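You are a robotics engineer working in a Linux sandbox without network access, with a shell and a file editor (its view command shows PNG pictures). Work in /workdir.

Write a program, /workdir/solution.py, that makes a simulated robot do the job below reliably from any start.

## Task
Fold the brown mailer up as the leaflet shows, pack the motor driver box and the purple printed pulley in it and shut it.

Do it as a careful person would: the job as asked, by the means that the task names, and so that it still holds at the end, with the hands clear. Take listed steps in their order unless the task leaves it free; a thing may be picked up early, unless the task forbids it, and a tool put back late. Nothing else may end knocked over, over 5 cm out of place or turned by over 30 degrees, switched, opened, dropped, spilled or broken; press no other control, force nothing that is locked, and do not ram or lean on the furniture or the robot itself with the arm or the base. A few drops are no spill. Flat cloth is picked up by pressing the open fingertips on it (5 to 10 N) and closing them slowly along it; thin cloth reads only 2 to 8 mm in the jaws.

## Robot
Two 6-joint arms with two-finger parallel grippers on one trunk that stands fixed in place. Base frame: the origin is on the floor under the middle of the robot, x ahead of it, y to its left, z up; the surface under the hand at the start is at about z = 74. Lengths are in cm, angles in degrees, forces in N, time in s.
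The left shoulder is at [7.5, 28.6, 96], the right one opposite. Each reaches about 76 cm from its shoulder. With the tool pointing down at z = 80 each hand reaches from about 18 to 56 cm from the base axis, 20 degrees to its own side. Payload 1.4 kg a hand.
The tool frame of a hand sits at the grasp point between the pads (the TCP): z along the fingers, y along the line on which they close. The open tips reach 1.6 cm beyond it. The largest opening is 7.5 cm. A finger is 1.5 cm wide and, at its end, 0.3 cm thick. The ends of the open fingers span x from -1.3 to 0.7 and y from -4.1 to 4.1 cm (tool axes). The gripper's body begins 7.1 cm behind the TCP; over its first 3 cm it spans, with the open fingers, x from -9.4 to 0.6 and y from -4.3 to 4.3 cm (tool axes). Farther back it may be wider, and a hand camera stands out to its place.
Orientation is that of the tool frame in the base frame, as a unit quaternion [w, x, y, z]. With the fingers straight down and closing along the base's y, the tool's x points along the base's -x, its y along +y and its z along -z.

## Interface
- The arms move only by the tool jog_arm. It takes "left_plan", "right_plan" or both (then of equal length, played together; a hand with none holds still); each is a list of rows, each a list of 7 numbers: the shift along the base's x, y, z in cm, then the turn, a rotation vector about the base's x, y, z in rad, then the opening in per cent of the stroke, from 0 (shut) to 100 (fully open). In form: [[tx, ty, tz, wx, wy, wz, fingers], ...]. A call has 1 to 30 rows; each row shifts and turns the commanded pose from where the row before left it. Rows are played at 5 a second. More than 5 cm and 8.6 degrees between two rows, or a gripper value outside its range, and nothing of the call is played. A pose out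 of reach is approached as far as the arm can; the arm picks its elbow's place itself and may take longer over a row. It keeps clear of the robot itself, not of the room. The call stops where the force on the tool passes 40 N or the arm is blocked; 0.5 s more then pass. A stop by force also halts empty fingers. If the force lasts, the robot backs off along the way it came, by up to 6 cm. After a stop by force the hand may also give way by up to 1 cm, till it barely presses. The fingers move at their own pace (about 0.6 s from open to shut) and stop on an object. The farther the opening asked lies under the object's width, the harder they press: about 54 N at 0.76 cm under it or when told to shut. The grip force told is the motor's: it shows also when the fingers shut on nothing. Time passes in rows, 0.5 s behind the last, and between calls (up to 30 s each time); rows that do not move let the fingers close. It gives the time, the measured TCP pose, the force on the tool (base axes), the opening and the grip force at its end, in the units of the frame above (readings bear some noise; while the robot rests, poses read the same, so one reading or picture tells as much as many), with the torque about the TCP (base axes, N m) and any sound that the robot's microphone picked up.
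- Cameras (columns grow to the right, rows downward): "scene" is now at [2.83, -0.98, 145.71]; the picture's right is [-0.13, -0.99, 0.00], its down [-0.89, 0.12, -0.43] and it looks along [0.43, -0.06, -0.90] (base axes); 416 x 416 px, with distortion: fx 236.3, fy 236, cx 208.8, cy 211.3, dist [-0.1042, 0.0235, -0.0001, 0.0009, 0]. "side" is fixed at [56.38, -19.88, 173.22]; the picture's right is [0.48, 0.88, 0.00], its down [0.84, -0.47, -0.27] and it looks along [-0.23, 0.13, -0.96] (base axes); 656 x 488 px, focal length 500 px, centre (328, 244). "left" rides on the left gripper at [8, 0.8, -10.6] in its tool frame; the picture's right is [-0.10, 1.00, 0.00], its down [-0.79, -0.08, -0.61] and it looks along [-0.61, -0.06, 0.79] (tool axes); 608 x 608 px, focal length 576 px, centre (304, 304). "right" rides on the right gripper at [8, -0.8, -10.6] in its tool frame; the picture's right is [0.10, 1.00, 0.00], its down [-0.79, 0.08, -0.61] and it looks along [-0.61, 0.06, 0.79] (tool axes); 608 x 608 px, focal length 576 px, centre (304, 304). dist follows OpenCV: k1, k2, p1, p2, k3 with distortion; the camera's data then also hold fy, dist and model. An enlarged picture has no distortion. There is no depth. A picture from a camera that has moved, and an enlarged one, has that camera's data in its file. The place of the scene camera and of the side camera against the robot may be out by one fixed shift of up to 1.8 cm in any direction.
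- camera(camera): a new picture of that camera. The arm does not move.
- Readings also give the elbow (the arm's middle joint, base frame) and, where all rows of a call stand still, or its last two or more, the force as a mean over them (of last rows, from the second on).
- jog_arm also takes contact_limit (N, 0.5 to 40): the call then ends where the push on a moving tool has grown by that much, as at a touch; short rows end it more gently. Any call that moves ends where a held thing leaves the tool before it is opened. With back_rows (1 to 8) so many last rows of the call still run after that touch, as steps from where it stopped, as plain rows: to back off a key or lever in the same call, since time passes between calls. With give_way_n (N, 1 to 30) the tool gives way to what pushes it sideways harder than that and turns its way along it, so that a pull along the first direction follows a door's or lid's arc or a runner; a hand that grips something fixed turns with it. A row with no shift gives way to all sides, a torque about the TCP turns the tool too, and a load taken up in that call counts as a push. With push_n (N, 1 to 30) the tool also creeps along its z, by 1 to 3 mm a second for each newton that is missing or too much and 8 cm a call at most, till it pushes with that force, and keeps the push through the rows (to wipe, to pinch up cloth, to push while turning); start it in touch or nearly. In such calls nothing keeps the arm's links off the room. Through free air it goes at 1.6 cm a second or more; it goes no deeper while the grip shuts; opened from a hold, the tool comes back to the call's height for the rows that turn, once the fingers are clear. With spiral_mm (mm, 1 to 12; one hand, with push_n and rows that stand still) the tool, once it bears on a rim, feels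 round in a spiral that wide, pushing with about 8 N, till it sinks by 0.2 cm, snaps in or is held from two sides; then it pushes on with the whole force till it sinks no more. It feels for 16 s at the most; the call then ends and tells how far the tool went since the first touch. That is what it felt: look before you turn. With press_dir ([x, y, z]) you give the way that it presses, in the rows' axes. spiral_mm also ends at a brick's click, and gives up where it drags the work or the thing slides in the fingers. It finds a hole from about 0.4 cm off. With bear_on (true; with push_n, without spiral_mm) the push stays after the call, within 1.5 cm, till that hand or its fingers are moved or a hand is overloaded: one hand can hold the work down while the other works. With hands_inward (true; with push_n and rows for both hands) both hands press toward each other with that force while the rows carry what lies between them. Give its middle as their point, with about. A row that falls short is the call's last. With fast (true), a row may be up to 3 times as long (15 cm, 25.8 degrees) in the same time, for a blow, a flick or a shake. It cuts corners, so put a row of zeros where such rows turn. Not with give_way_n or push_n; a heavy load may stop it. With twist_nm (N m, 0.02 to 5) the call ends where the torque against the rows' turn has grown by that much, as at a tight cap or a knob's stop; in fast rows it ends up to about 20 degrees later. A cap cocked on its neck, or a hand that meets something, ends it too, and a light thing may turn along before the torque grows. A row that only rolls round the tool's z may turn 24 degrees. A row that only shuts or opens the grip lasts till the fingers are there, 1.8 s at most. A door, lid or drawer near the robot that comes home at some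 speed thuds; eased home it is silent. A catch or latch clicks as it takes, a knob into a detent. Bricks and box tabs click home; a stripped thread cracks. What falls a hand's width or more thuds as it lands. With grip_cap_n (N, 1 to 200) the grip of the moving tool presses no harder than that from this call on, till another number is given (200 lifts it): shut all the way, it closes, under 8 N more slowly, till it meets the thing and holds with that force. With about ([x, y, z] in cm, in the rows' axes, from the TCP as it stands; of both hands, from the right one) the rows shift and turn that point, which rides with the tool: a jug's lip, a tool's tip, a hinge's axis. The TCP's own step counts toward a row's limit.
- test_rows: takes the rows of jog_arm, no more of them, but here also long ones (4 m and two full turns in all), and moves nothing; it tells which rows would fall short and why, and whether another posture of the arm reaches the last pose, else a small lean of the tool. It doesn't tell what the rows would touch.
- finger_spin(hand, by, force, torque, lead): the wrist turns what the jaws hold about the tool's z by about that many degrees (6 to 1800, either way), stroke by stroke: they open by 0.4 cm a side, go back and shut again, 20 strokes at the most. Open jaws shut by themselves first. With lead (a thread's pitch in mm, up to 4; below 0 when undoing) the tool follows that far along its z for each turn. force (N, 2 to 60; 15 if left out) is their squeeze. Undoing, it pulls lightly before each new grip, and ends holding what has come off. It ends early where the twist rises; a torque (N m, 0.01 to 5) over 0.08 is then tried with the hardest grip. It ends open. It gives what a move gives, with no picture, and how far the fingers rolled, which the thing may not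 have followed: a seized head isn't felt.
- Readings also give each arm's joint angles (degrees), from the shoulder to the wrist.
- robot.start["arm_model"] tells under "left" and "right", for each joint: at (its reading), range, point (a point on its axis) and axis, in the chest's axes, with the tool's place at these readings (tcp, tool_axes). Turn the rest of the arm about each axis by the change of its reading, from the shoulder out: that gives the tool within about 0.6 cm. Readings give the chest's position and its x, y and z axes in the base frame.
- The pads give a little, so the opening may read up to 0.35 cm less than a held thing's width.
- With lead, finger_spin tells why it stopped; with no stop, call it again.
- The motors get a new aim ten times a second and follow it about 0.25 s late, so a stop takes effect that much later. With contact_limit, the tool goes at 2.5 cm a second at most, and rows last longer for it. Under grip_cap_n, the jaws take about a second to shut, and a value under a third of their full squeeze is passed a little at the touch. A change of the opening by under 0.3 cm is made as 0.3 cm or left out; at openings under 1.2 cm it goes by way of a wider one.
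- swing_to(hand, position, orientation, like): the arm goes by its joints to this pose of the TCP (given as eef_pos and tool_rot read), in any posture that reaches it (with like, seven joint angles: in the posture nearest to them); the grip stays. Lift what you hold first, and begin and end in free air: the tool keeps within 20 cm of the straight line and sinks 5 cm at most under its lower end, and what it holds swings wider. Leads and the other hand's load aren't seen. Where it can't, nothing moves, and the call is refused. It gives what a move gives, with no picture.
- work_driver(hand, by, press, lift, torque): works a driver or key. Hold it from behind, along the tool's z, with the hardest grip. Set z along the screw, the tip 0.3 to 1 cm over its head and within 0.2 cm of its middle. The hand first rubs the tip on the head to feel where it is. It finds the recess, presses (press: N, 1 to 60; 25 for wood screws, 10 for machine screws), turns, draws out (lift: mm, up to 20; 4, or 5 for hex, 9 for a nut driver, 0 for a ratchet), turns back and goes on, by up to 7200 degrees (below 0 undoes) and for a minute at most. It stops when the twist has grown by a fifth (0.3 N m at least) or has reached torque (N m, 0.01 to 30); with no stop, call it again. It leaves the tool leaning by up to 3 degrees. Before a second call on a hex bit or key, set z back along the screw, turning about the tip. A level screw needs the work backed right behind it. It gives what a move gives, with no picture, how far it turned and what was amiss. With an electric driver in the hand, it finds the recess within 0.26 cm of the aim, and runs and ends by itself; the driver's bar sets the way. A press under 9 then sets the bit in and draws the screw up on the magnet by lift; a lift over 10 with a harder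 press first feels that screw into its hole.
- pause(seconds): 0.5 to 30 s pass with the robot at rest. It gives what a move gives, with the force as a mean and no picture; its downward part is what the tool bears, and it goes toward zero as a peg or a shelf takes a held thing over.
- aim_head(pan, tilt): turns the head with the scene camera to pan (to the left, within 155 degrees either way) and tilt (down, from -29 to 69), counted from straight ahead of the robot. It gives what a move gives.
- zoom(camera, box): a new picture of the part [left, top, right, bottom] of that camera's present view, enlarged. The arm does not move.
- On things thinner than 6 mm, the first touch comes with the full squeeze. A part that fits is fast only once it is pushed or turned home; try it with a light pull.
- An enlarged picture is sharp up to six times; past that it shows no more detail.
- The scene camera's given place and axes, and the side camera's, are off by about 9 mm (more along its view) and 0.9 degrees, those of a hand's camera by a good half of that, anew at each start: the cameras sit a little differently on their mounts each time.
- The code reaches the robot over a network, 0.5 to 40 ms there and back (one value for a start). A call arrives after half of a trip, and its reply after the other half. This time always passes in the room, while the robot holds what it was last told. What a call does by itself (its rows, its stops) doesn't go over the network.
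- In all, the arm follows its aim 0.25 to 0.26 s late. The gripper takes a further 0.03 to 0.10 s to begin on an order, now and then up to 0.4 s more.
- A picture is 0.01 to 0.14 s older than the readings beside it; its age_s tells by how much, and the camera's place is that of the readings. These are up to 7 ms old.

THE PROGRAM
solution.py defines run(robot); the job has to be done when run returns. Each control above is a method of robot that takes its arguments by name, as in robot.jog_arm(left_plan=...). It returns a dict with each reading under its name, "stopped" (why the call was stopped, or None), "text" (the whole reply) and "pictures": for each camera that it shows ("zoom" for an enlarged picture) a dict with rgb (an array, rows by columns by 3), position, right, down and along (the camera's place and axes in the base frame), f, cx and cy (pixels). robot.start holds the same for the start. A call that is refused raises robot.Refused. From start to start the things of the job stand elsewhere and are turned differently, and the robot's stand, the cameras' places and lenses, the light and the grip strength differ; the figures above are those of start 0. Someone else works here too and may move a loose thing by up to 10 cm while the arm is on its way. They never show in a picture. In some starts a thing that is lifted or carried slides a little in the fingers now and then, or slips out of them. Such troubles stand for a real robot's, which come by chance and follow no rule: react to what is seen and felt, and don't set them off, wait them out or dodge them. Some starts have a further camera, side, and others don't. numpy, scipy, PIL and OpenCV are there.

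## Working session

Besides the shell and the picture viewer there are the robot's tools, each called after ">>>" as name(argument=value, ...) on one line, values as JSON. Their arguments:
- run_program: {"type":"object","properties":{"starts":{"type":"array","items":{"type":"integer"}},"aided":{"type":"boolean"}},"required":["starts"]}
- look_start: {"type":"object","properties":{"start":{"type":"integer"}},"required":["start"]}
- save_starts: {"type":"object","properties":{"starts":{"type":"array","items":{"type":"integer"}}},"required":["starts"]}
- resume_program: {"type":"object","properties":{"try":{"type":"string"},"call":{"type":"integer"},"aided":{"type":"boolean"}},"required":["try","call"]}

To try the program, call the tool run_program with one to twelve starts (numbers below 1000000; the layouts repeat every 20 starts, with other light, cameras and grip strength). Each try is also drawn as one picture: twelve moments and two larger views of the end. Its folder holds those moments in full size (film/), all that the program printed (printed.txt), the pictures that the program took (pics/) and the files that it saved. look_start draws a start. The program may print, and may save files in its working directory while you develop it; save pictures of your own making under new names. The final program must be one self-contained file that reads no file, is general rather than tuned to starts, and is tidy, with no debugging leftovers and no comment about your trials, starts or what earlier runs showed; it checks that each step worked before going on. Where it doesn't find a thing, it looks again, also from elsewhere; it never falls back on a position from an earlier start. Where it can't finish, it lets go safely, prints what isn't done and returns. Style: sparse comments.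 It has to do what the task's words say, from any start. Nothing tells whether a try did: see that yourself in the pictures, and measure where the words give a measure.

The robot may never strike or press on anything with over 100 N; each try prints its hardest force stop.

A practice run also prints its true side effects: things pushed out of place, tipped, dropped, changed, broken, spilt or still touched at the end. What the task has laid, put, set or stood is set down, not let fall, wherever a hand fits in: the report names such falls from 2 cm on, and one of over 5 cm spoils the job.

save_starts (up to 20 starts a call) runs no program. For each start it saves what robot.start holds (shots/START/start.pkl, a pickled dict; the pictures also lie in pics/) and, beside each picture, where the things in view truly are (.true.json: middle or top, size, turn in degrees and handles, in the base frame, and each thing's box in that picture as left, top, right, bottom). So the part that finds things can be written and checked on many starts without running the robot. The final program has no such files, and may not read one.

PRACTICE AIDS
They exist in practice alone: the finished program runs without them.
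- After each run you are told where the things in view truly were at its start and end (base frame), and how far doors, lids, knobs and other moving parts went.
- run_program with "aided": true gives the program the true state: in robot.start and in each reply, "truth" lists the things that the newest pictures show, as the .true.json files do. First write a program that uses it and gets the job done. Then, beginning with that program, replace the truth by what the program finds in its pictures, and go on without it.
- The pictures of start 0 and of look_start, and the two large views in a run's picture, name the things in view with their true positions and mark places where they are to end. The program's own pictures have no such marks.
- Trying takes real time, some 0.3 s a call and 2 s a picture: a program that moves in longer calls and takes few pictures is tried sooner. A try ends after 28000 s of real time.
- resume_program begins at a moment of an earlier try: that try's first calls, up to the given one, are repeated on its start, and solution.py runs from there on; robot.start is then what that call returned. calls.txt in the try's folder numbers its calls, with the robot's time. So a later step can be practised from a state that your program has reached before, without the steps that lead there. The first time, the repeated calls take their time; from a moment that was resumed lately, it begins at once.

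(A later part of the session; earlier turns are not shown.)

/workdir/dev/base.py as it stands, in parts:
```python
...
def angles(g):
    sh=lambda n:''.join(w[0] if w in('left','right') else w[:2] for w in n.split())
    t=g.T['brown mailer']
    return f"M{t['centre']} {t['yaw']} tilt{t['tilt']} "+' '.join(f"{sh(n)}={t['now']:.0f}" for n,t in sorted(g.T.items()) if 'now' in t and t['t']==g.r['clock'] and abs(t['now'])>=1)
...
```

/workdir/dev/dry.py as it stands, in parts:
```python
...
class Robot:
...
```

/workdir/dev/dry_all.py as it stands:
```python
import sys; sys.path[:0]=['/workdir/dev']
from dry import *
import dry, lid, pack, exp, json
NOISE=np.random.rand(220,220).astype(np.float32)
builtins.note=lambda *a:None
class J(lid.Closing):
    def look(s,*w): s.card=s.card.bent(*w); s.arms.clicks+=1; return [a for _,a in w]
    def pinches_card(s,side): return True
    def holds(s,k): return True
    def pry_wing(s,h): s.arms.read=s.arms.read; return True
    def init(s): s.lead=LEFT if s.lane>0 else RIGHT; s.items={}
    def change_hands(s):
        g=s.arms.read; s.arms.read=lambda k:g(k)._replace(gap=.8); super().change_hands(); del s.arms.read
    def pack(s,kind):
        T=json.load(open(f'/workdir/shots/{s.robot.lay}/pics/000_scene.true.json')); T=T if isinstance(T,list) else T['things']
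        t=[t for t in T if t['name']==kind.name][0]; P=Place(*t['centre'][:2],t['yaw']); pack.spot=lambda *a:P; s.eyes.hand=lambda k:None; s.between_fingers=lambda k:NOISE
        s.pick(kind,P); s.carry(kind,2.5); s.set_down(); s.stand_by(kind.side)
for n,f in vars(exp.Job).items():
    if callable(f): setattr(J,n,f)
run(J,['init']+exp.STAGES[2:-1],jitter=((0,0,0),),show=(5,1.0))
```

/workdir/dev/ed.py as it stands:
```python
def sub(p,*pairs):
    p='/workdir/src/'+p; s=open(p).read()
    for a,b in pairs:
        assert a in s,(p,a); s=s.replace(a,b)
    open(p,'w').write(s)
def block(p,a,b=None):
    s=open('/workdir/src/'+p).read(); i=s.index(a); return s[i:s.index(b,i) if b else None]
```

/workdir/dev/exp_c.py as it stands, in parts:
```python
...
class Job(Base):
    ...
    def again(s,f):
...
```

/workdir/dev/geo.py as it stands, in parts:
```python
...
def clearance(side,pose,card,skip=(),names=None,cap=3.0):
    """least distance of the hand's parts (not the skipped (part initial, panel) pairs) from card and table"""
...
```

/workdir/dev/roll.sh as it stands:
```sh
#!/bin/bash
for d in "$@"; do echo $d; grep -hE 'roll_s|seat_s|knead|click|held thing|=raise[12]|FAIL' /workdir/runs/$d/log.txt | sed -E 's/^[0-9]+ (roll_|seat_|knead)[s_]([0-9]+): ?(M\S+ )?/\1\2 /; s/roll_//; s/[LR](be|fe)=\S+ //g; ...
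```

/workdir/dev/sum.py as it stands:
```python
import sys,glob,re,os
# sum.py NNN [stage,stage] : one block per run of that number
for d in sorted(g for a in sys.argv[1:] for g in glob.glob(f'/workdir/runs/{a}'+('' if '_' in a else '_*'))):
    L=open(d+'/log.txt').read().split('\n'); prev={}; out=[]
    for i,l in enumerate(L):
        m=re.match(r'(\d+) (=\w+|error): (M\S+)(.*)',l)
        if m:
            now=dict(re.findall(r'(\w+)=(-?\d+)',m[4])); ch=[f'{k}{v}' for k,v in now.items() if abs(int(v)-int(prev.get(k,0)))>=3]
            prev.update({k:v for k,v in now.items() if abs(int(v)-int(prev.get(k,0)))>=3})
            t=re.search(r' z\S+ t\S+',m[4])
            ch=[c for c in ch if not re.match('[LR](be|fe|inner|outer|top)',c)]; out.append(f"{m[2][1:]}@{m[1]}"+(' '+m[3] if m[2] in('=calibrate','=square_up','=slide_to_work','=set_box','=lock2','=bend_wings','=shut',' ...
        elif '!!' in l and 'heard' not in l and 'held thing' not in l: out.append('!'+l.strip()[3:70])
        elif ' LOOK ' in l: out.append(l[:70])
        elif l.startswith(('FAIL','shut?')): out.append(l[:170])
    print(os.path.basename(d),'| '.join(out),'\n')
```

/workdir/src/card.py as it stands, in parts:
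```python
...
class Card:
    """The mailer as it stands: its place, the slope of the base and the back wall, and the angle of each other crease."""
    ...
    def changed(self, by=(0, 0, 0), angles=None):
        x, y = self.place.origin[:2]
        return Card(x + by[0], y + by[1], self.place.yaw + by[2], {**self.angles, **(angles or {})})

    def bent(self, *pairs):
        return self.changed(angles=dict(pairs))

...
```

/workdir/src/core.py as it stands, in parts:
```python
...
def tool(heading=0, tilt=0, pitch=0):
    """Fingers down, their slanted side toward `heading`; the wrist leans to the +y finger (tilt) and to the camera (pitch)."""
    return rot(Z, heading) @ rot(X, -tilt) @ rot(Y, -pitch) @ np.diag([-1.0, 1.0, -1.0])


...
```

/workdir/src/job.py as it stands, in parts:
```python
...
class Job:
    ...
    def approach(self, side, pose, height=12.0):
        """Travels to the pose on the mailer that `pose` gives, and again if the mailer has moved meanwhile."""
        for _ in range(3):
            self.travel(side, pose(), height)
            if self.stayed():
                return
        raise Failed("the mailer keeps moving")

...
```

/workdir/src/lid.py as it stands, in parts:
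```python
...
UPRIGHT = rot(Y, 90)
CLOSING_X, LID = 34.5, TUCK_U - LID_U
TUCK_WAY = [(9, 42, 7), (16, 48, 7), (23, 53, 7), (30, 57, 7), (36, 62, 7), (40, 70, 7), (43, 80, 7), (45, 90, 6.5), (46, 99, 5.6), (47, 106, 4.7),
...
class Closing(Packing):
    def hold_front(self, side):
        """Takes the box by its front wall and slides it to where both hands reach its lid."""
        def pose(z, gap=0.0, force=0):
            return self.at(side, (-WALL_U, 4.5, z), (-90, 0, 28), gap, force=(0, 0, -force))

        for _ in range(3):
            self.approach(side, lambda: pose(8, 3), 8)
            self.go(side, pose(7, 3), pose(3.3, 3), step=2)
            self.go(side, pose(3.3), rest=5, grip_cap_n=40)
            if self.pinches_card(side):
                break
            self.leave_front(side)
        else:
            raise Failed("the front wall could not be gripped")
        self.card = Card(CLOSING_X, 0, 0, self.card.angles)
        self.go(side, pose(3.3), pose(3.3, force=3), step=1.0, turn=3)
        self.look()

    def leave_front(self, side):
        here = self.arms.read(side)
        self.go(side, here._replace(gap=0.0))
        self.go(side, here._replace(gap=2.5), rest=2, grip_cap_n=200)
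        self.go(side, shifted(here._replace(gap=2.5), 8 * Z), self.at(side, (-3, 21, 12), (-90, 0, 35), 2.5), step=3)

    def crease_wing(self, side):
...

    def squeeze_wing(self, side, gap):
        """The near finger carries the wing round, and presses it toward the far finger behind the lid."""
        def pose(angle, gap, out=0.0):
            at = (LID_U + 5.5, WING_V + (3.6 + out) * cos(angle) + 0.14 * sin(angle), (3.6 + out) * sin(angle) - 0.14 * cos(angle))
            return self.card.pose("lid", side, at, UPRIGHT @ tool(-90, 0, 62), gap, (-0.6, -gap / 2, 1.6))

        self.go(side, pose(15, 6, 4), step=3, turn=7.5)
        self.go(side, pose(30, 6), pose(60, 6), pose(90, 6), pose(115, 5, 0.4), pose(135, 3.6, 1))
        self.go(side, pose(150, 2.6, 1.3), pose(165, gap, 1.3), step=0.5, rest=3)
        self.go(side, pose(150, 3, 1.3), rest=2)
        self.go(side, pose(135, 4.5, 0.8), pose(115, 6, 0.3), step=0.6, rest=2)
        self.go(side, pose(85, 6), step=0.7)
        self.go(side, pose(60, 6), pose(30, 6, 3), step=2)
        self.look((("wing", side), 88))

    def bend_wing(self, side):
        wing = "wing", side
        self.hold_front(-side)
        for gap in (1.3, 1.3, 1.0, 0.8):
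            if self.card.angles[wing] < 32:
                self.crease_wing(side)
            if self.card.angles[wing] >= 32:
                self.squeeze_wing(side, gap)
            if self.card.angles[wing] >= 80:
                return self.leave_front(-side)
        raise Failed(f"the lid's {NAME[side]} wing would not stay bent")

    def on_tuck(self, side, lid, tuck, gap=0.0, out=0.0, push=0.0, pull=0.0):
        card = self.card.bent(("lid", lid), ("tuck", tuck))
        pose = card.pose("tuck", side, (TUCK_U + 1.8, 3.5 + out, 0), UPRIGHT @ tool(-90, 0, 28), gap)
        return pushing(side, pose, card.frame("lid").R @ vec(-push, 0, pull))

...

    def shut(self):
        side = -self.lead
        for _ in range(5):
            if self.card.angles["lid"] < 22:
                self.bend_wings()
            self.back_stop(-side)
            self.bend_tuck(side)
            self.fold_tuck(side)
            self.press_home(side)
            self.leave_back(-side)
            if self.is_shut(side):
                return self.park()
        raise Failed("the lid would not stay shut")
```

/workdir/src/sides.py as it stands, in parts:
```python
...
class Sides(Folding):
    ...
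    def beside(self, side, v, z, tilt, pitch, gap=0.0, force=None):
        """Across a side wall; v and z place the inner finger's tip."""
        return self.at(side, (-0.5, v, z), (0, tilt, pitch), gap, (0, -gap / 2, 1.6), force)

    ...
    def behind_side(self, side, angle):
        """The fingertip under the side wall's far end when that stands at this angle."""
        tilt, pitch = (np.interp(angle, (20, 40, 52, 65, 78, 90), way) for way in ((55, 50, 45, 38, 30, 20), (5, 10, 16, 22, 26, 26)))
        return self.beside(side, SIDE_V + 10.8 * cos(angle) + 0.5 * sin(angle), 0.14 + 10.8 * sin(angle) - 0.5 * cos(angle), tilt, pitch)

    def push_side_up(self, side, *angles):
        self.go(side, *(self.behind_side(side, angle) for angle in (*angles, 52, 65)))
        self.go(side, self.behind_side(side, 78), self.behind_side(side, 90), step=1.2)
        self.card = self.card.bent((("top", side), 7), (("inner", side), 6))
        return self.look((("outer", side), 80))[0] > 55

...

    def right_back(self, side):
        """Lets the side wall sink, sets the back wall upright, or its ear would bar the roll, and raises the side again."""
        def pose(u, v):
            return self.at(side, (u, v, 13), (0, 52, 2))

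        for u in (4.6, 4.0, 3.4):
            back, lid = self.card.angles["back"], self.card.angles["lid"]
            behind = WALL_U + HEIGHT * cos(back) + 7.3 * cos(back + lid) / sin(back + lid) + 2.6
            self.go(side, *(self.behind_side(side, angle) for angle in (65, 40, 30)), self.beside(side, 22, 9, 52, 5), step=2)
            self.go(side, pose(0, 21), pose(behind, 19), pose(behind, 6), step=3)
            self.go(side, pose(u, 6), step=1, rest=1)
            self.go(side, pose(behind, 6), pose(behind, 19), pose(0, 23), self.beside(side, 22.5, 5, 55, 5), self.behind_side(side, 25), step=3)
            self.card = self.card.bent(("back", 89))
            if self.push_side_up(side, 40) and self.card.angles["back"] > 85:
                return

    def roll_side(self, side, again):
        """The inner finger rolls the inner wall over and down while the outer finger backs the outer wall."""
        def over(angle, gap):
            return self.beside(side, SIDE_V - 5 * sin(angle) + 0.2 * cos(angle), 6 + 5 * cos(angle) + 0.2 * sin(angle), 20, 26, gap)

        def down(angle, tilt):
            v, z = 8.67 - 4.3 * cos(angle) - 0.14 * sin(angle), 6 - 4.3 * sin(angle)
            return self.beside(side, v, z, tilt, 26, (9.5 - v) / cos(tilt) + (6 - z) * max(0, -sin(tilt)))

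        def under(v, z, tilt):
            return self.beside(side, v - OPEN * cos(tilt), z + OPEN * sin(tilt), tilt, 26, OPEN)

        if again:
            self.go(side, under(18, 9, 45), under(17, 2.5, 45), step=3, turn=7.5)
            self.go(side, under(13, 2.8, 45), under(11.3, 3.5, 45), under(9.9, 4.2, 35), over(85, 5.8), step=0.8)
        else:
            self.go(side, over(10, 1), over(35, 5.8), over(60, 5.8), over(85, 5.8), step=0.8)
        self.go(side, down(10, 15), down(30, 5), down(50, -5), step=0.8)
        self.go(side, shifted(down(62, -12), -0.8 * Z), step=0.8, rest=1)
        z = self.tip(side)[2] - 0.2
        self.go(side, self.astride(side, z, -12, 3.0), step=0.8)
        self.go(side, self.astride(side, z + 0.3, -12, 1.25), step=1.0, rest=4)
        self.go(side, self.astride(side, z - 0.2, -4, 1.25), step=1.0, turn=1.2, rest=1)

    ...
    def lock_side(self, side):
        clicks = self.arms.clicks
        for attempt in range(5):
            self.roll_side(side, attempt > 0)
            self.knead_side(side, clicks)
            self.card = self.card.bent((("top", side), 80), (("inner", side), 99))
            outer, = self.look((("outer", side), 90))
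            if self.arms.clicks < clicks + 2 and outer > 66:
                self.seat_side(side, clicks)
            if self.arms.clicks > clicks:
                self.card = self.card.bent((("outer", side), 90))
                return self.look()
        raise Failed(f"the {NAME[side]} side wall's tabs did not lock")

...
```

```bash
cd /workdir/dev && cat >> ed.py <<'E'
def put(p,a,b,new): sub(p,(block(p,a,b),new))
E
python3 - <<'E'
from ed import *
put('lid.py','    def squeeze_wing','    def on_tuck','''    def squeeze_wing(self, side, gap):
        """The near finger carries the wing round, and presses it toward the far finger behind the lid."""
        def pose(v, z, gap):
            return self.card.pose("lid", side, (LID_U + 5.5, WING_V + v, z), UPRIGHT @ tool(-90, 0, 62), gap, (-0.6, -gap / 2, 1.6))

        def arc(angle, gap, radius=3.6):
            return pose(radius * cos(angle) + 0.14 * sin(angle), radius * sin(angle) - 0.14 * cos(angle), gap)

        self.go(side, arc(15, 6, 7.6), step=3, turn=7.5)
        self.go(side, arc(30, 6), arc(60, 6), arc(90, 6), arc(115, 5, 4), arc(135, 3.6, 4.6))
        self.go(side, arc(150, 2.6, 4.9), arc(165, gap, 4.9), step=0.5, rest=3)
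        self.go(side, pose(-4.7, 3.2, 3.8), pose(-4.4, 6.3, OPEN), step=0.2, rest=2)
        self.go(side, pose(6, 6.3, OPEN), step=2.5)
        self.look((("wing", side), 88))

    def bend_wing(self, side):
        wing = "wing", side
        self.hold_front(-side)
        for gap in (1.3, 1.1, 0.9):
            if self.card.angles[wing] < 32:
                self.crease_wing(side)
            if self.card.angles[wing] >= 32:
                self.squeeze_wing(side, gap)
            if self.card.angles[wing] >= WING_BENT:
                break
        self.leave_front(-side)

''')
sub('lid.py',('CLOSING_X, LID = 34.5, TUCK_U - LID_U','CLOSING_X, LID, WING_BENT = 34.5, TUCK_U - LID_U, 83'),
('''        for _ in range(3):
            for side in sides:
                if self.card.angles["wing", side] < 80:
                    self.bend_wing(side)
            if min(self.look(*((("wing", side), 84) for side in sides))) >= 80:
                return''','''        for enough in (WING_BENT, 80, 76):
            for side in sides:
                if self.card.angles["wing", side] < WING_BENT:
                    self.bend_wing(side)
            if min(self.look(*((("wing", side), 84) for side in sides))) >= enough:
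                return'''),
('''    def shut(self):
        side = -self.lead
        for _ in range(5):
''','''    def shove_box(self, side):
        """A fingertip on the front wall pushes the box back to where both hands reach it."""
        def pose(u, v, z):
            return self.at(side, (u - WALL_U, v, z), (-90, 0, 49))

        way = CLOSING_X - self.card.place.origin[0]
        self.approach(side, lambda: pose(-2, 17, 4), 7)
        self.go(side, pose(-2, 0, 2.5), step=2.5)
        self.go(side, pose(way, 0, 2.5), step=1)
        self.go(side, pose(way - 2, 0, 2.5), pose(way - 2, 17, 4), pose(way, 22, 12), step=2.5)
        self.card = self.card.changed(self.card.place.R[:, 0] * way)
        self.look()

    def shut(self):
        side = -self.lead
        for _ in range(5):
            if self.card.place.origin[0] < CLOSING_X - 2.5:
                self.shove_box(side)
'''))
E
OMP_NUM_THREADS=1 timeout 500 python3 dry_all.py 2>&1 | tail -20; awk '/CK raise1/{f=1} f' ../runs/088_start32/log.txt | head -34 | cut -c1-190
```

```text
time 392
CK raise1 call 189 clock 272 real 29
190 right_99: M37.0,2.0,-3 Linner=1 Louter=40 Ltop=1 | l -0.2,22.0,8.6 e-0.0,0.0,-0.4 r-0,1,0 F-1,0,-2 w0.0 
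191 right_100: M37.1,2.0,-3 Lbe=80 | l 9.5,6.0,12.4 e0.2,0.1,-0.6 r0,0,-0 F-4,0,1 w0.0 
192 right_101: back=92 Lbe=88 | l 5.1,6.1,12.7 e0.4,0.2,-0.3 r-0,-0,-0 F7,-1,-2 w0.0 f+/lid*@0 f+/Lwing0.1@2 f-/lid0.1@0 f-/Lwing0.2@3
193 right_102: Lfe=82 Louter=37 | l -0.2,19.5,3.8 e0.0,0.1,-0.5 r-0,0,-0 F2,1,0 w0.0 
194 push_s72: back=90 Lfe=86 Louter=59 | l -0.0,14.7,9.3 e0.3,0.3,-0.4 r0,0,0 F3,1,1 w0.0 f+/Linner0.0@0 f-/Linner*@1
195 push_s73: back=76 Lfe=88 Linner=5 Lwing=2 Louter=80 Ltop=6 | l -0.2,10.5,10.5 e0.2,0.6,-0.4 r1,-1,1 F-1,0,-0 w0.0 f+/Linner0.0@0 f-/Linner*@1
196 look push_side_up d0.1 y-1 q0.91
197 right_99: Lfe=83 Linner=1 Louter=41 Ltop=1 | l -0.4,22.0,8.8 e-0.2,-0.0,-0.2 r-0,1,-0 F-5,-3,2 w0.0 
198 right_100: M37.1,2.1,-3 Lbe=80 | l 10.3,6.0,12.6 e-0.0,0.1,-0.4 r0,0,-0 F5,1,-1 w0.0 
199 right_101: back=92 Lbe=88 lid=8 | l 4.7,6.3,12.7 e0.6,0.4,-0.3 r-0,-1,-0 F3,-0,-0 w0.0 f+/lid*@0 f+/Lwing0.1@2 f-/lid0.1@0 f-/Lwing0.2@2
200 right_102: Louter=39 | l -0.3,19.7,3.8 e-0.0,0.4,-0.5 r0,0,-0 F3,2,-2 w0.0 
201 push_s72: back=90 Lfe=86 Louter=59 | l -0.2,14.8,9.3 e0.1,0.4,-0.4 r0,0,0 F5,2,-1 w0.0 f+/Linner0.0@0 f-/Linner*@1
202 push_s73: Linner=9 Louter=61 Ltop=9 | l -0.0,13.5,9.7 e0.3,3.5,-1.2 r7,0,3 F-1,9,-2 w0.0 f+/Linner0.2@1 f-/Linner*@1
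203 look push_side_up d0.1 y-0 q0.93
204 =nudge1: M37.1,2.1,-3 back=90 front=88 Lbe=87 Lfe=86 Linner=9 Lwing=2 Louter=61 Ltop=9 lid=8? Rbe=-18 
CK nudge1 call 204 clock 304 real 66
205 roll_s123: M37.3,1.7,-4 back=77 Lbe=96 Lfe=90 Linner=22 Louter=90 Ltop=64 lid=4 | l 0.1,8.1,6.0 e0.7,0.6,0.4 r0,-1,1 F0,2,4 w5.8 f-/Linner0.0@0
206 roll_s124: Linner=73 | l 0.3,7.5,3.7 e0.9,-0.6,0.8 r-2,-2,-0 F-3,2,4 w4.0 f+/Lfear0.3@1 f+/Louter*@1 f+/Ltop*@2 f-/Linner0.1@0
207 roll_s125: Lbe=92 Linner=96 Ltop=58 | l 0.5,8.1,2.7 e1.1,-0.6,0.8 r-2,-3,0 F3,-3,4 w3.7 f+/Louter*@3 f+/Ltop*@3 f-/Linner0.1@0
   !! 208 ['stopped in row 2 (left hand): the held thing left the tool; the commanded pose is now the measured one']
209 roll_s127: M37.1,2.0,-3 Linner=108 Ltop=53 | l 0.4,8.5,2.8 e0.7,-0.3,-0.0 r-1,-1,1 F-2,2,-1 w2.9 f+/Louter*@3 f+/Ltop*@3 f-/Linner0.1@0
210 roll_s128: Lbe=90 Linner=122 Ltop=56 | l 0.4,9.0,2.9 e0.7,-0.6,-0.0 r-2,-1,1 F1,-0,-1 w1.4 f+/Lfear0.3@2 f+/Lbear0.2@1 f+/Louter*@2 f+/Ltop*@3 f+/Linner0.2@4 f-/Linner0.1@0
211 roll_s129: back=80 Ltop=53 | l 0.4,8.9,2.9 e0.7,-0.3,0.6 r-1,-2,1 F1,-0,3 w1.3 f+/Lfear0.3@2 f+/Lbear0.3@1 f+/Louter*@2 f+/Ltop*@3 f-/Linner0.0@-0
212 knead_135: Linner=118 Ltop=50 | l 0.3,8.6,2.6 e0.6,-0.1,0.6 r-0,-1,1 F-0,0,2 w1.8 f+/Lfear0.3@2 f+/Lbear0.3@1 f+/Louter*@2 f+/Ltop*@4 f-/Linner0.1@-0
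213 knead_136: Linner=121 Ltop=55 | l 0.3,8.9,2.5 e0.6,-0.3,0.5 r-1,-1,0 F-1,1,2 w1.2 f+/Lfear0.3@2 f+/Lbear0.2@2 f+/Louter*@2 f+/Ltop*@3 f-/Linner0.0@-0
214 knead_137: Ltop=60 | l 0.3,8.9,2.3 e0.6,-0.3,1.9 r-1,-2,1 F-4,2,12 w0.9 f+/Lfear0.1@3 f+/Lbear0.1@2 f+/Louter*@2 f+/Ltop*@4 f-/Ltop0.3@4 f-/Linner0.1@0
215 knead_135: Linner=115 Ltop=53 | l 0.2,8.5,2.3 e0.5,-0.2,0.3 r-0,-1,0 F0,0,1 w1.8 f+/Lfear0.2@2 f+/Lbear0.2@1 f+/Louter*@2 f+/Ltop*@4 f-/Linner0.1@-0
216 knead_136: Linner=120 Ltop=59 | l 0.2,9.0,2.3 e0.5,-0.2,0.2 r-1,-1,1 F-0,1,1 w0.9 f+/Lfear0.2@3 f+/Lbear0.2@2 f+/Louter*@2 f+/Ltop*@4 f-/Ltop0.3@4 f-/Linner0.1@0
217 knead_137: | l 0.2,9.0,2.1 e0.5,-0.3,1.7 r-1,-1,1 F-4,2,13 w0.9 f+/Lfear0.2@3 f+/Lbear0.2@2 f+/Louter*@2 f+/Ltop*@4 f-/Lfear0.3@1 f-/Ltop0.3@4 f-/Linner*@0
218 knead_138: Linner=109 Ltop=53 | l -0.3,8.9,1.6 e0.0,-0.1,0.1 r-0,0,-0 F1,-1,-0 w4.0 f-/Linner*@0
219 knead_139: M37.1,2.1,-3 Lbe=81 Lfe=85 Linner=72 Louter=52 Ltop=34 | l -0.8,9.2,8.5 e-0.4,0.2,-0.5 r0,1,-0 F0,0,-2 w4.0 
220 look lock_side d0.2 y-1 q0.87 lid-2/4 Ltop80/34 Linner99/72
221 roll_s120: | l 0.0,14.4,5.4 e0.2,-0.0,0.3 r-0,-0,-0 F2,1,1 w7.5 
```

```bash
cd /workdir/dev && cat > /tmp/c.py <<'E'
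import sys; sys.path[:0]=['/workdir/dev']
from dry import *
import geo, lid
r=Robot(); j=lid.Closing(r)
for a in (25,40,46,52,58,65,72,78,84,90):
    j.card=c=C.Card(36.5,0,0,{'back':90,'front':89,('back ear',1):88,('front ear',1):88,('outer',1):a-4,('top',1):4,('inner',1):3})
    p=j.behind_side(1,a)
    print(a,geo.clearance(1,p,c,skip=[('f',('inner',1)),('f',('outer',1)),('f',('top',1)),('f','T')]))
E
python3 /tmp/c.py; cd ../runs; for d in 088_start* ; do echo $d $(awk '/CK raise1/{f=1} /CK nudge1/{f=0} f' $d/log.txt | grep -E "right_10[12]|push_s" | sed -E 's/^[0-9]+ (\S+)(.*) \| . (\S+) .*/\1\2/; s/ [LR](be|fe|inner|top)=\S+//g; s/ M\S+//; s/right_//; s/push_s//'); done; grep -h "=raise1" 088_start*/log.txt | grep -oE "back=[0-9]+|lid=\S+" | tr '\n' ' '
```

```text
25 (3.0, '')
40 (3.0, '')
46 (3.0, '')
52 (3.0, '')
58 (3.0, '')
65 (3.0, '')
72 (3.0, '')
78 (3.0, '')
84 (3.0, '')
90 (3.0, '')
088_start10 101: back=92 lid=5 102: back=89 Router=37 72: Router=60 73: back=87 Router=82 178 look ide_up d0.3 y-0 q0.88
088_start11 101: back=93 lid=5 Rwing=1 102: back=89 Router=33 72: back=86 Router=59 73: Router=82 195 look ide_up d0.1 y1 q0.94
088_start21 101: back=93 lid=4 102: back=90 Louter=37 72: Louter=62 73: Louter=84 lid=1 183 look ide_up d0.0 y0 q0.89
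088_start24 101: back=93 lid=7 102: back=90 Louter=37 72: Louter=61 73: Louter=84 lid=4 183 look ide_up d0.1 y0 q0.86
088_start32 101: back=92 102: Louter=37 72: back=90 Louter=59 73: back=76 Lwing=2 Louter=80 196 look ide_up d0.1 y-1 q0.91 101: back=92 lid=8 102: Louter=39 72: back=90 Louter=59 73: Louter=61 203 look ide_up d0.1 y-0 q0.93
088_start38 101: back=93 lid=5 102: back=89 Router=38 72: Router=63 73: lid=1 Router=85 196 look ide_up d0.2 y1 q0.90
088_start6 101: back=93 lid=4 102: back=90 Louter=38 72: Louter=62 73: Louter=84 181 look ide_up d0.2 y-0 q0.90
088_start7 101: back=93 lid=5 102: back=90 Louter=35 72: Louter=60 73: Louter=83 179 look ide_up d0.1 y-0 q0.90
back=78 back=78 back=79 back=81 lid=2? back=82 lid=4? back=80 back=80 back=80 
```

```bash
cd /workdir/dev && python3 - <<'E'
from ed import *
put('sides.py','    def right_back','    def roll_side','''    def nudge_back(self, side, u):
        """A fingertip behind the lid sets the back wall upright, or its ear would bar the side wall's roll."""
        def pose(u, v):
            return self.at(side, (u, v, 13), (0, 52, 2))

        back, lid = self.card.angles["back"], self.card.angles["lid"]
        behind = WALL_U + HEIGHT * cos(back) + 7.3 * cos(back + lid) / sin(back + lid) + 2.6
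        self.go(side, pose(0, 21), pose(behind, 19), pose(behind, 6), step=3)
        self.go(side, pose(u, 6), step=1, rest=1)
        self.go(side, pose(behind, 6), pose(behind, 19), pose(0, 23), step=3)
        self.card = self.card.bent(("back", 89))

    def right_back(self, side):
        """Lets the side wall sink while the back wall is set upright, and raises it again."""
        for u in (5.4, 5.2, 5.0):
            self.go(side, *(self.behind_side(side, angle) for angle in (65, 40, 30)), self.beside(side, 22, 9, 52, 5), step=2)
            self.nudge_back(side, u)
            self.go(side, self.beside(side, 22.5, 5, 55, 5), self.behind_side(side, 25), step=3)
            if self.push_side_up(side, 40) and self.card.angles["back"] > 84:
                return

''')
sub('sides.py',('''        for attempt in range(5):
            self.roll_side(side, attempt > 0)
''','''        for attempt in range(8):
            if attempt and self.card.angles["back"] < 85:
                self.nudge_back(side, 5)
            self.roll_side(side, attempt > 0)
'''))
E
grep -h "CK " ../runs/088_start32/log.txt | cut -d' ' -f2,4 | tr '\n' ' '; cat until; ./roll.sh 088_start21 | tail -1 | cut -c1-50; grep -cE "roll_s124" ../runs/088_start*/log.txt
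```

```text
calibrate 53 choose_lane 60 square_up 85 take_wing 109 slide_to_work 119 raise_back 139 raise_front 158 set_box 162 ears1 180 raise1 189 nudge1 204 none

../runs/088_start10/log.txt:2
../runs/088_start11/log.txt:2
../runs/088_start21/log.txt:6
../runs/088_start24/log.txt:2
../runs/088_start32/log.txt:5
../runs/088_start38/log.txt:2
../runs/088_start6/log.txt:2
../runs/088_start7/log.txt:3
```

>>> resume_program(try="088_start6", call=299, aided=true)

```text
start 6: the program ran to its end; ended at 544 s after 92 calls; force stops 0; side effects: none; picture: runs/089_start6/film.png
truly, at the start (base frame, cm): brown mailer middle [28.8, 10.2, 74.1], turned -84.0 degrees; motor driver box middle [44.9, 31.9, 74.9], turned -161.0 degrees; brown mailer inside top [29.2, 10.2, 74.3], turned -84.0 degrees; purple printed pulley middle [45.0, -22.1, 74.8], turned 141.0 degrees; brown mailer left back ear middle [35.7, 22.4, 74.1], turned to 0.0 degrees (shut 90.0, open 0.0); brown mailer left inner wall middle [26.7, 28.9, 74.1], turned to 0.0 degrees (shut 90.0, open 0.0); brown mailer left wall top middle [27.0, 25.7, 74.1], turned to 0.0 degrees (shut 90.0, open 0.0); brown mailer left outer wall middle [27.4, 22.4, 74.1], turned to -0.0 degrees (shut 90.0, open 0.0); brown mailer right outer wall middle [30.1, -2.0, 74.1], turned to -0.0 degrees (shut 90.0, open 0.0); brown mailer left lid wing middle [44.1, 22.3, 74.1], turned to 0.0 degrees (shut 90.0, open 0.0); brown mailer right wall top middle [30.5, -5.3, 74.1], turned to 0.0 degrees (shut 90.0, open 0.0); brown mailer right front ear middle [21.9, -2.0, 74.1], turned to -0.0 degrees (shut 90.0, open 0.0); brown mailer right inner wall middle [30.9, -8.5, 74.1], turned to 0.0 degrees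 (shut 90.0, open 0.0); brown mailer right back ear middle [38.2, -0.2, 74.1], turned to 0.0 degrees (shut 90.0, open 0.0); brown mailer front wall middle [20.5, 9.3, 74.1], turned to 0.0 degrees (shut 90.0, open 0.0); brown mailer left front ear middle [19.3, 20.6, 74.1], turned to -0.0 degrees (shut 90.0, open 0.0)
truly, at the end (base frame, cm): brown mailer middle [33.2, 0.3, 74.1], turned -90.0 degrees; motor driver box middle [33.7, 4.2, 75.2], turned 179.0 degrees; purple printed pulley middle [33.4, -2.9, 75.1], turned 124.0 degrees; brown mailer right wall top middle [33.2, -8.8, 80.1], turned to 79.7 degrees (shut 90.0, open 0.0); teal t-shirt middle [56.9, -42.0, 77.5], its own corners (two of the hem, then the upper outer ends) [[48.8, -41.6, 74.2], [56.4, -39.7, 74.1], [58.5, -51.9, 74.1], [50.8, -34.7, 74.3]], the middle of its top edge [66.1, -47.3, 74.2], 17% lying open; brown mailer right front ear middle [30.2, -8.7, 77.0], turned to 89.5 degrees (shut 90.0, open 0.0); brown mailer left wall top middle [33.3, 9.3, 80.1], turned to 80.4 degrees (shut 90.0, open 0.0); brown mailer right outer wall middle [33.2, -9.1, 77.1], turned to 89.6 degrees (shut 90.0, open 0.0); brown mailer right inner wall middle [33.2, -8.4, 77.3], turned to 99.5 degrees (shut 90.0, open 0.0); brown mailer right lid wing middle [33.3, -8.0, 77.7], turned to 89.0 degrees (shut 90.0, open 0.0); brown mailer left front ear middle [30.2, 9.3, 77.0], turned to 89.5 degrees (shut 90.0, open 0.0); brown mailer left outer wall middle [33.3, 9.6, 77.1], turned to 89.6 degrees (shut 90.0, open 0.0); brown mailer left inner wall middle [33.3, 8.9, 77.3], turned to 98.8 degrees (shut 90.0, open 0.0); brown mailer left lid wing middle [33.4, 8.5, 77.7], turned to 89.0 degrees (shut 90.0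, open 0.0); napkin middle [54.6, 53.8, 76.2], its own corners [[44.9, 55.8, 75.0], [49.1, 45.5, 74.1], [51.6, 46.9, 74.1], [65.3, 63.3, 74.1]], 23% lying open; brown mailer left back ear middle [36.2, 9.3, 76.9], turned to 89.5 degrees (shut 90.0, open 0.0)
truly, parts that move: brown mailer left back ear turns from 90 (shut) to 0 (open) degrees: 0 at the start, -51.1 to 158.4 on the way, 89.5 at the end; brown mailer left inner wall turns from 90 (shut) to 0 (open) degrees: 0 at the start, 0 to 108.2 on the way, 98.8 at the end; brown mailer left wall top turns from 90 (shut) to 0 (open) degrees: 0 at the start, 0 to 99.6 on the way, 80.4 at the end; brown mailer left outer wall turns from 90 (shut) to 0 (open) degrees: -0 at the start, -0.6 to 90.4 on the way, 89.6 at the end; brown mailer right outer wall turns from 90 (shut) to 0 (open) degrees: -0 at the start, -0 to 90.4 on the way, 89.6 at the end; brown mailer left lid wing turns from 90 (shut) to 0 (open) degrees: 0 at the start, -18.7 to 160.6 on the way, 89 at the end; brown mailer right wall top turns from 90 (shut) to 0 (open) degrees: 0 at the start, -0.2 to 99.5 on the way, 79.7 at the end; brown mailer right front ear turns from 90 (shut) to 0 (open) degrees: -0 at the start, -0 to 163.5 on the way, 89.5 at the end
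```

```bash
cd /workdir/dev && grep -E "squeez" ../runs/089_start6/log.txt | cut -c1-150 | head -12; python3 sum.py 089
```

```text
314 squeez64: | r 6.1,-15.5,10.9 e-0.3,0.2,-0.1 r-1,0,1 F-6,2,0 w6.0 
315 squeez65: Rwing=130 | r 3.6,-5.6,10.6 e-0.1,-0.5,-0.4 r-1,1,-1 F2,-2,-1 w3.6 f+/lid*@2 f+/tuck*@5 f+/Rwing*@4 f-/Rwing0.1@0
316 squeez66: M33.8,0.5,1 Rwing=166 | r 4.5,-4.3,10.7 e0.1,-0.6,-0.3 r-2,-0,-1 F-0,-2,1 w1.3 f+/lid*@2 f+/tuck*@6 f+/Rwing*@3
317 squeez67: Rwing=89 | r 2.5,-4.0,10.8 e-0.1,-0.1,-0.2 r-1,1,0 F2,-1,-1 w7.5 
318 squeez68: | r 2.4,-14.3,11.0 e-0.3,0.1,0.1 r-1,0,0 F-2,2,0 w7.5 
319 look squeeze_wing d0.2 y-0 q0.91
337 squeez64: | l 6.0,15.9,10.8 e-0.5,-0.0,-0.2 r1,-0,-1 F-6,-3,-0 w6.0 
338 squeez65: M33.9,0.0,0 Lwing=111 | l 3.5,7.1,10.3 e0.4,1.1,-0.7 r2,-0,1 F2,3,1 w3.6 f+/lid*@1 f+/Lwing*@2 f-/Lwing*@0
339 squeez66: M33.8,-0.1,0 Lwing=161 | l 4.3,5.6,10.4 e0.3,1.0,-0.5 r2,-1,1 F-0,3,1 w1.3 f+/lid*@1 f+/tuck*@5 f+/Lwing*@2
340 squeez67: Lwing=86 | l 2.0,5.0,10.5 e-0.1,0.1,-0.4 r1,-0,-0 F2,-0,-1 w7.5 f+/lid*@4 f+/tuck*@5 f+/Lwing0.1@5
341 squeez68: | l 1.7,15.4,10.8 e-0.3,0.2,-0.2 r1,-1,-0 F2,0,-1 w7.5 
342 look squeeze_wing d0.2 y-1 q0.89
089_start6 bend_wings@347 M33.8,0.0,0 back89 front90 Lwing86 Rwing89| shut? 87,87:231+162 79,92:226+152 55,67:232+131 39,59:227+146 20,45:233+143| shut@391 M33.2,0.3,0 Lwing89 lid92 tuck88 
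```

```bash
cd /workdir && cat src/pack.py src/things.py
```

```text
from sides import *

GRASP_Z, GRASP_PITCH, RESTING_U = 0.55, 26, 0.8


class Packing(Sides):
    def let_go_of_box(self):
        side = self.holder
        self.go(-side, self.at(-side, (-3, 22, 12), (0, 0, 20), OPEN), step=4, turn=7.5)
        self.steady(force=0)
        self.arms.grip(side, 3.5, grip_cap_n=200)
        self.go(side, shifted(self.arms.aim[side], 8 * Z), step=3)
        self.go(side, self.at(side, (-3, 22, 12), (0, 0, 20), OPEN), step=4)
        self.park()

    def in_box(self, place):
        u, v, _ = self.card.place.local(place.origin)
        return abs(u) < WALL_U and abs(v) < SIDE_V

    def grasp_for(self, kind, place):
        """The grasp across the thing that leaves the arm most room."""
        side, options = kind.side, []
        yaws = np.arange(0, 360, 180 if kind is DRIVER else 15) + place.yaw
        if self.in_box(place):
            yaws = [max(yaws, key=lambda yaw: cos(yaw - self.card.place.yaw))]
        for yaw in yaws:
            gap = kind.width + 1.2 if self.in_box(place) else OPEN
            pose = Place(*place.origin[:2], yaw).pose(side, (-kind.ahead, 0, GRASP_Z), tool(0, 0, GRASP_PITCH), gap)
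            room = min(joint_room(side, pose), joint_room(side, shifted(pose, 6 * Z)), 10 * stand_room(side, pose))
            options.append((min(room, 12) - 0.03 * abs(joints(side, pose)[0][5]), pose))
        return max(options, key=lambda option: option[0])[1]

    def holds(self, kind):
        return abs(self.arms.read(kind.side).gap - kind.width) < 0.7

    def between_fingers(self, side):
        """The fine detail that the hand's camera shows of what the hand holds."""
        view = self.eyes.hand(side)
        column, row = view.centre.astype(int)
        return (view.light - cv2.GaussianBlur(view.light, (0, 0), 4))[row - 124:row + 96, column - 110:column + 110]

    def stand_by(self, side):
        hand = self.arms.aim[side]
        self.go(side, shifted(hand, max(0, TABLE + 10 - hand.p[2]) * vec(-0.1, 0, 1)), step=3)
        self.go(side, self.at(side, (-3, 22, 12), (0, 0, 20), hand.gap), step=4, turn=7.5)
        self.park(side)

    def pick(self, kind, place):
        """Grips the thing; False if it was not there."""
        side, pose = kind.side, self.grasp_for(kind, place)
        self.travel(side, shifted(pose, 4 * Z), 10)
        seen = spot(self.eyes.hand(side), kind, place.origin, 4)
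        if not seen or np.linalg.norm(seen.origin - place.origin) > 2.5:
            return False
        turn = (seen.yaw - place.yaw + 90) % 180 - 90
        pose = carried(shifted(pose, -place.origin), Pose(seen.origin, rot(Z, turn), 0.0))
        self.go(side, shifted(pose, 3 * Z), pose, step=2)
        self.arms.grip(side, 0.0, rest=7, grip_cap_n=16)
        self.load = kind
        return self.holds(kind)

    def set_down(self):
        """Lowers whatever the hand still holds to the table, and lets it go."""
        side, gap = self.load.side, self.load.width + 1.2
        hand = self.arms.aim[side]
        if self.holds(self.load):
            self.arms.move({side: shifted(hand, (TABLE + GRASP_Z - (hand.p + hand.R @ TIP)[2]) * Z)}, step=1.0)
        self.arms.grip(side, gap, grip_cap_n=200)
        self.load = None

    def carry(self, kind, height):
        """Takes the held thing into the box, unless it slides or slips on the way."""
        side, u = kind.side, RESTING_U - kind.ahead
        gripped = self.between_fingers(side)[50:-50, 50:-50]

        def pose(u, v, z):
            return self.at(side, (u, v, GRASP_Z + z), (0, 0, GRASP_PITCH))

        def firm():
            match = cv2.matchTemplate(self.between_fingers(side), gripped, cv2.TM_CCOEFF_NORMED)
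            slide = np.hypot(*np.subtract(np.unravel_index(match.argmax(), match.shape), 50))
            note("seat", slide, match.max())
            return self.holds(kind) and slide < kind.play

        hand, beside = self.arms.aim[side], pose(-1.5, 17, height)
        self.go(side, shifted(hand, height * Z), beside, step=3, turn=7.5)
        self.look()
        if not firm():
            return
        self.go(side, pose(-1.5, 16, 7.8), pose(u - 0.9, 3.5, 7.8), step=2.5)
        if firm():
            self.go(side, pose(u - 0.7, 3.5, 4), step=1.5)
            if self.arms.lag(side)[2] < 1.0:
                return self.go(side, pose(u - 0.4, 3.5, 2), pose(u, 3.5, 0.4), step=0.8)
        self.go(side, pose(u - 0.9, 3.5, 9), pose(-1.5, 17, 9), step=2.5)

    def lies_well(self, kind, place):
        """In the box, and the driver box clear of where the tuck flap goes."""
        ahead, turn = self.card.place.local(place.origin)[0], place.yaw - self.card.place.yaw
        note("lies", self.card.place.local(place.origin), turn)
        return self.in_box(place) and (kind is PULLEY or ahead - 4 * abs(cos(turn)) - 2.4 * abs(sin(turn)) > -4.6 and ahead < 2.2)

    def pack(self, kind):
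        for _ in range(7):
            self.look()
            place = self.find(kind)
            if self.lies_well(kind, place):
                return
            if self.pick(kind, place):
                self.carry(kind, 7.8 if self.in_box(place) else 2.5)
            if self.load:
                self.set_down()
            self.stand_by(kind.side)
        raise Failed(f"the {kind.name} could not be put in the mailer")
from eyes import *

Kind = namedtuple("Kind", "name side length width height ahead play")
DRIVER = Kind("motor driver box", LEFT, 8.0, 4.8, 1.8, 0.9, 18)
PULLEY = Kind("purple printed pulley", RIGHT, 4.9, 4.9, 1.7, 0.0, 40)
STRIPE = 1.45


def spot_pulley(view, near, reach):
    r, g, b = np.moveaxis(view.rgb, -1, 0)
    cell, n = 0.2, int((reach + 4) / 0.2)
    purple = view.overhead(np.clip(((np.minimum(r, b) - g) / (b + 20) - 0.08) / 0.08, 0, 1), near + PULLEY.height / 2 * Z, n, cell)
    grid = np.moveaxis(np.mgrid[-n:n + 1, -n:n + 1], 0, -1) * cell
    peak = grid.reshape(-1, 2)[cv2.GaussianBlur(purple, (0, 0), 1.5 / cell).argmax()]
    purple = purple * (np.linalg.norm(grid - peak, axis=-1) < 5)
    area = purple.sum() * cell ** 2
    middle = near[:2] + np.tensordot(purple, grid, 2) / (purple.sum() + 1e-9)
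    return Place(*middle, 0), min(area / 20, 1)


def spot_driver(view, near, reach):
    """Finds the label by its blue stripe and its white field."""
    r, g, b = np.moveaxis(view.rgb, -1, 0)
    blue = np.clip(((b - np.maximum(r, g)) / (b + 20) - 0.06) / 0.14, 0, 1) * (g > r - 0.08 * b)
    length, width, place = DRIVER.length / 2, DRIVER.width / 2, Place(*near[:2], 0)
    for cell, reach, yaws in ((0.3, reach, range(0, 360, 5)), (0.1, 0.8, range(-5, 6))):
        half, best = int(5.6 / cell), (-np.inf,)
        n, middle = half + int(reach / cell), vec(*place.origin[:2], near[2] + DRIVER.height)
        blues, lights = (view.overhead(image, middle, n, cell) for image in (blue, np.log(b + 15)))
        lights = np.maximum(lights, np.median(lights) - 0.15)
        for yaw in yaws:
            u, v = np.tensordot(rot(Z, place.yaw + yaw)[:2, :2].T, np.mgrid[-half:half + 1, -half:half + 1] * cell, 1)
            label, around = (np.clip((np.minimum(length - abs(u), width - abs(v)) + by) / cell + 0.5, 0, 1) for by in (0, 0.8))
            stripe = label * np.clip((v - width + STRIPE) / cell + 0.5, 0, 1)
            stripe, field, ring = ((a / a.sum()).astype(np.float32) for a in (stripe, label - stripe, around - label))
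            bluer = cv2.matchTemplate(blues, stripe - field - ring, cv2.TM_CCORR)
            score = bluer + np.clip(cv2.matchTemplate(lights, field - ring, cv2.TM_CCORR), -0.3, 0.3) * np.clip(8 * bluer, 0, 2)
            i, j = np.unravel_index(score.argmax(), score.shape)
            best = max(best, (score[i, j], bluer[i, j], (i + half - n) * cell, (j + half - n) * cell, yaw))
        place = Place(*(place.origin[:2] + best[2:4]), place.yaw + best[4])
    return place, min(best[1] / 0.5, 1)


def spot(view, kind, near, reach):
    """Where the thing lies within reach of a point at the height of its foot, or None."""
    place, clarity = (spot_driver if kind is DRIVER else spot_pulley)(view, near, reach)
    return place if clarity > 0.4 else None
```

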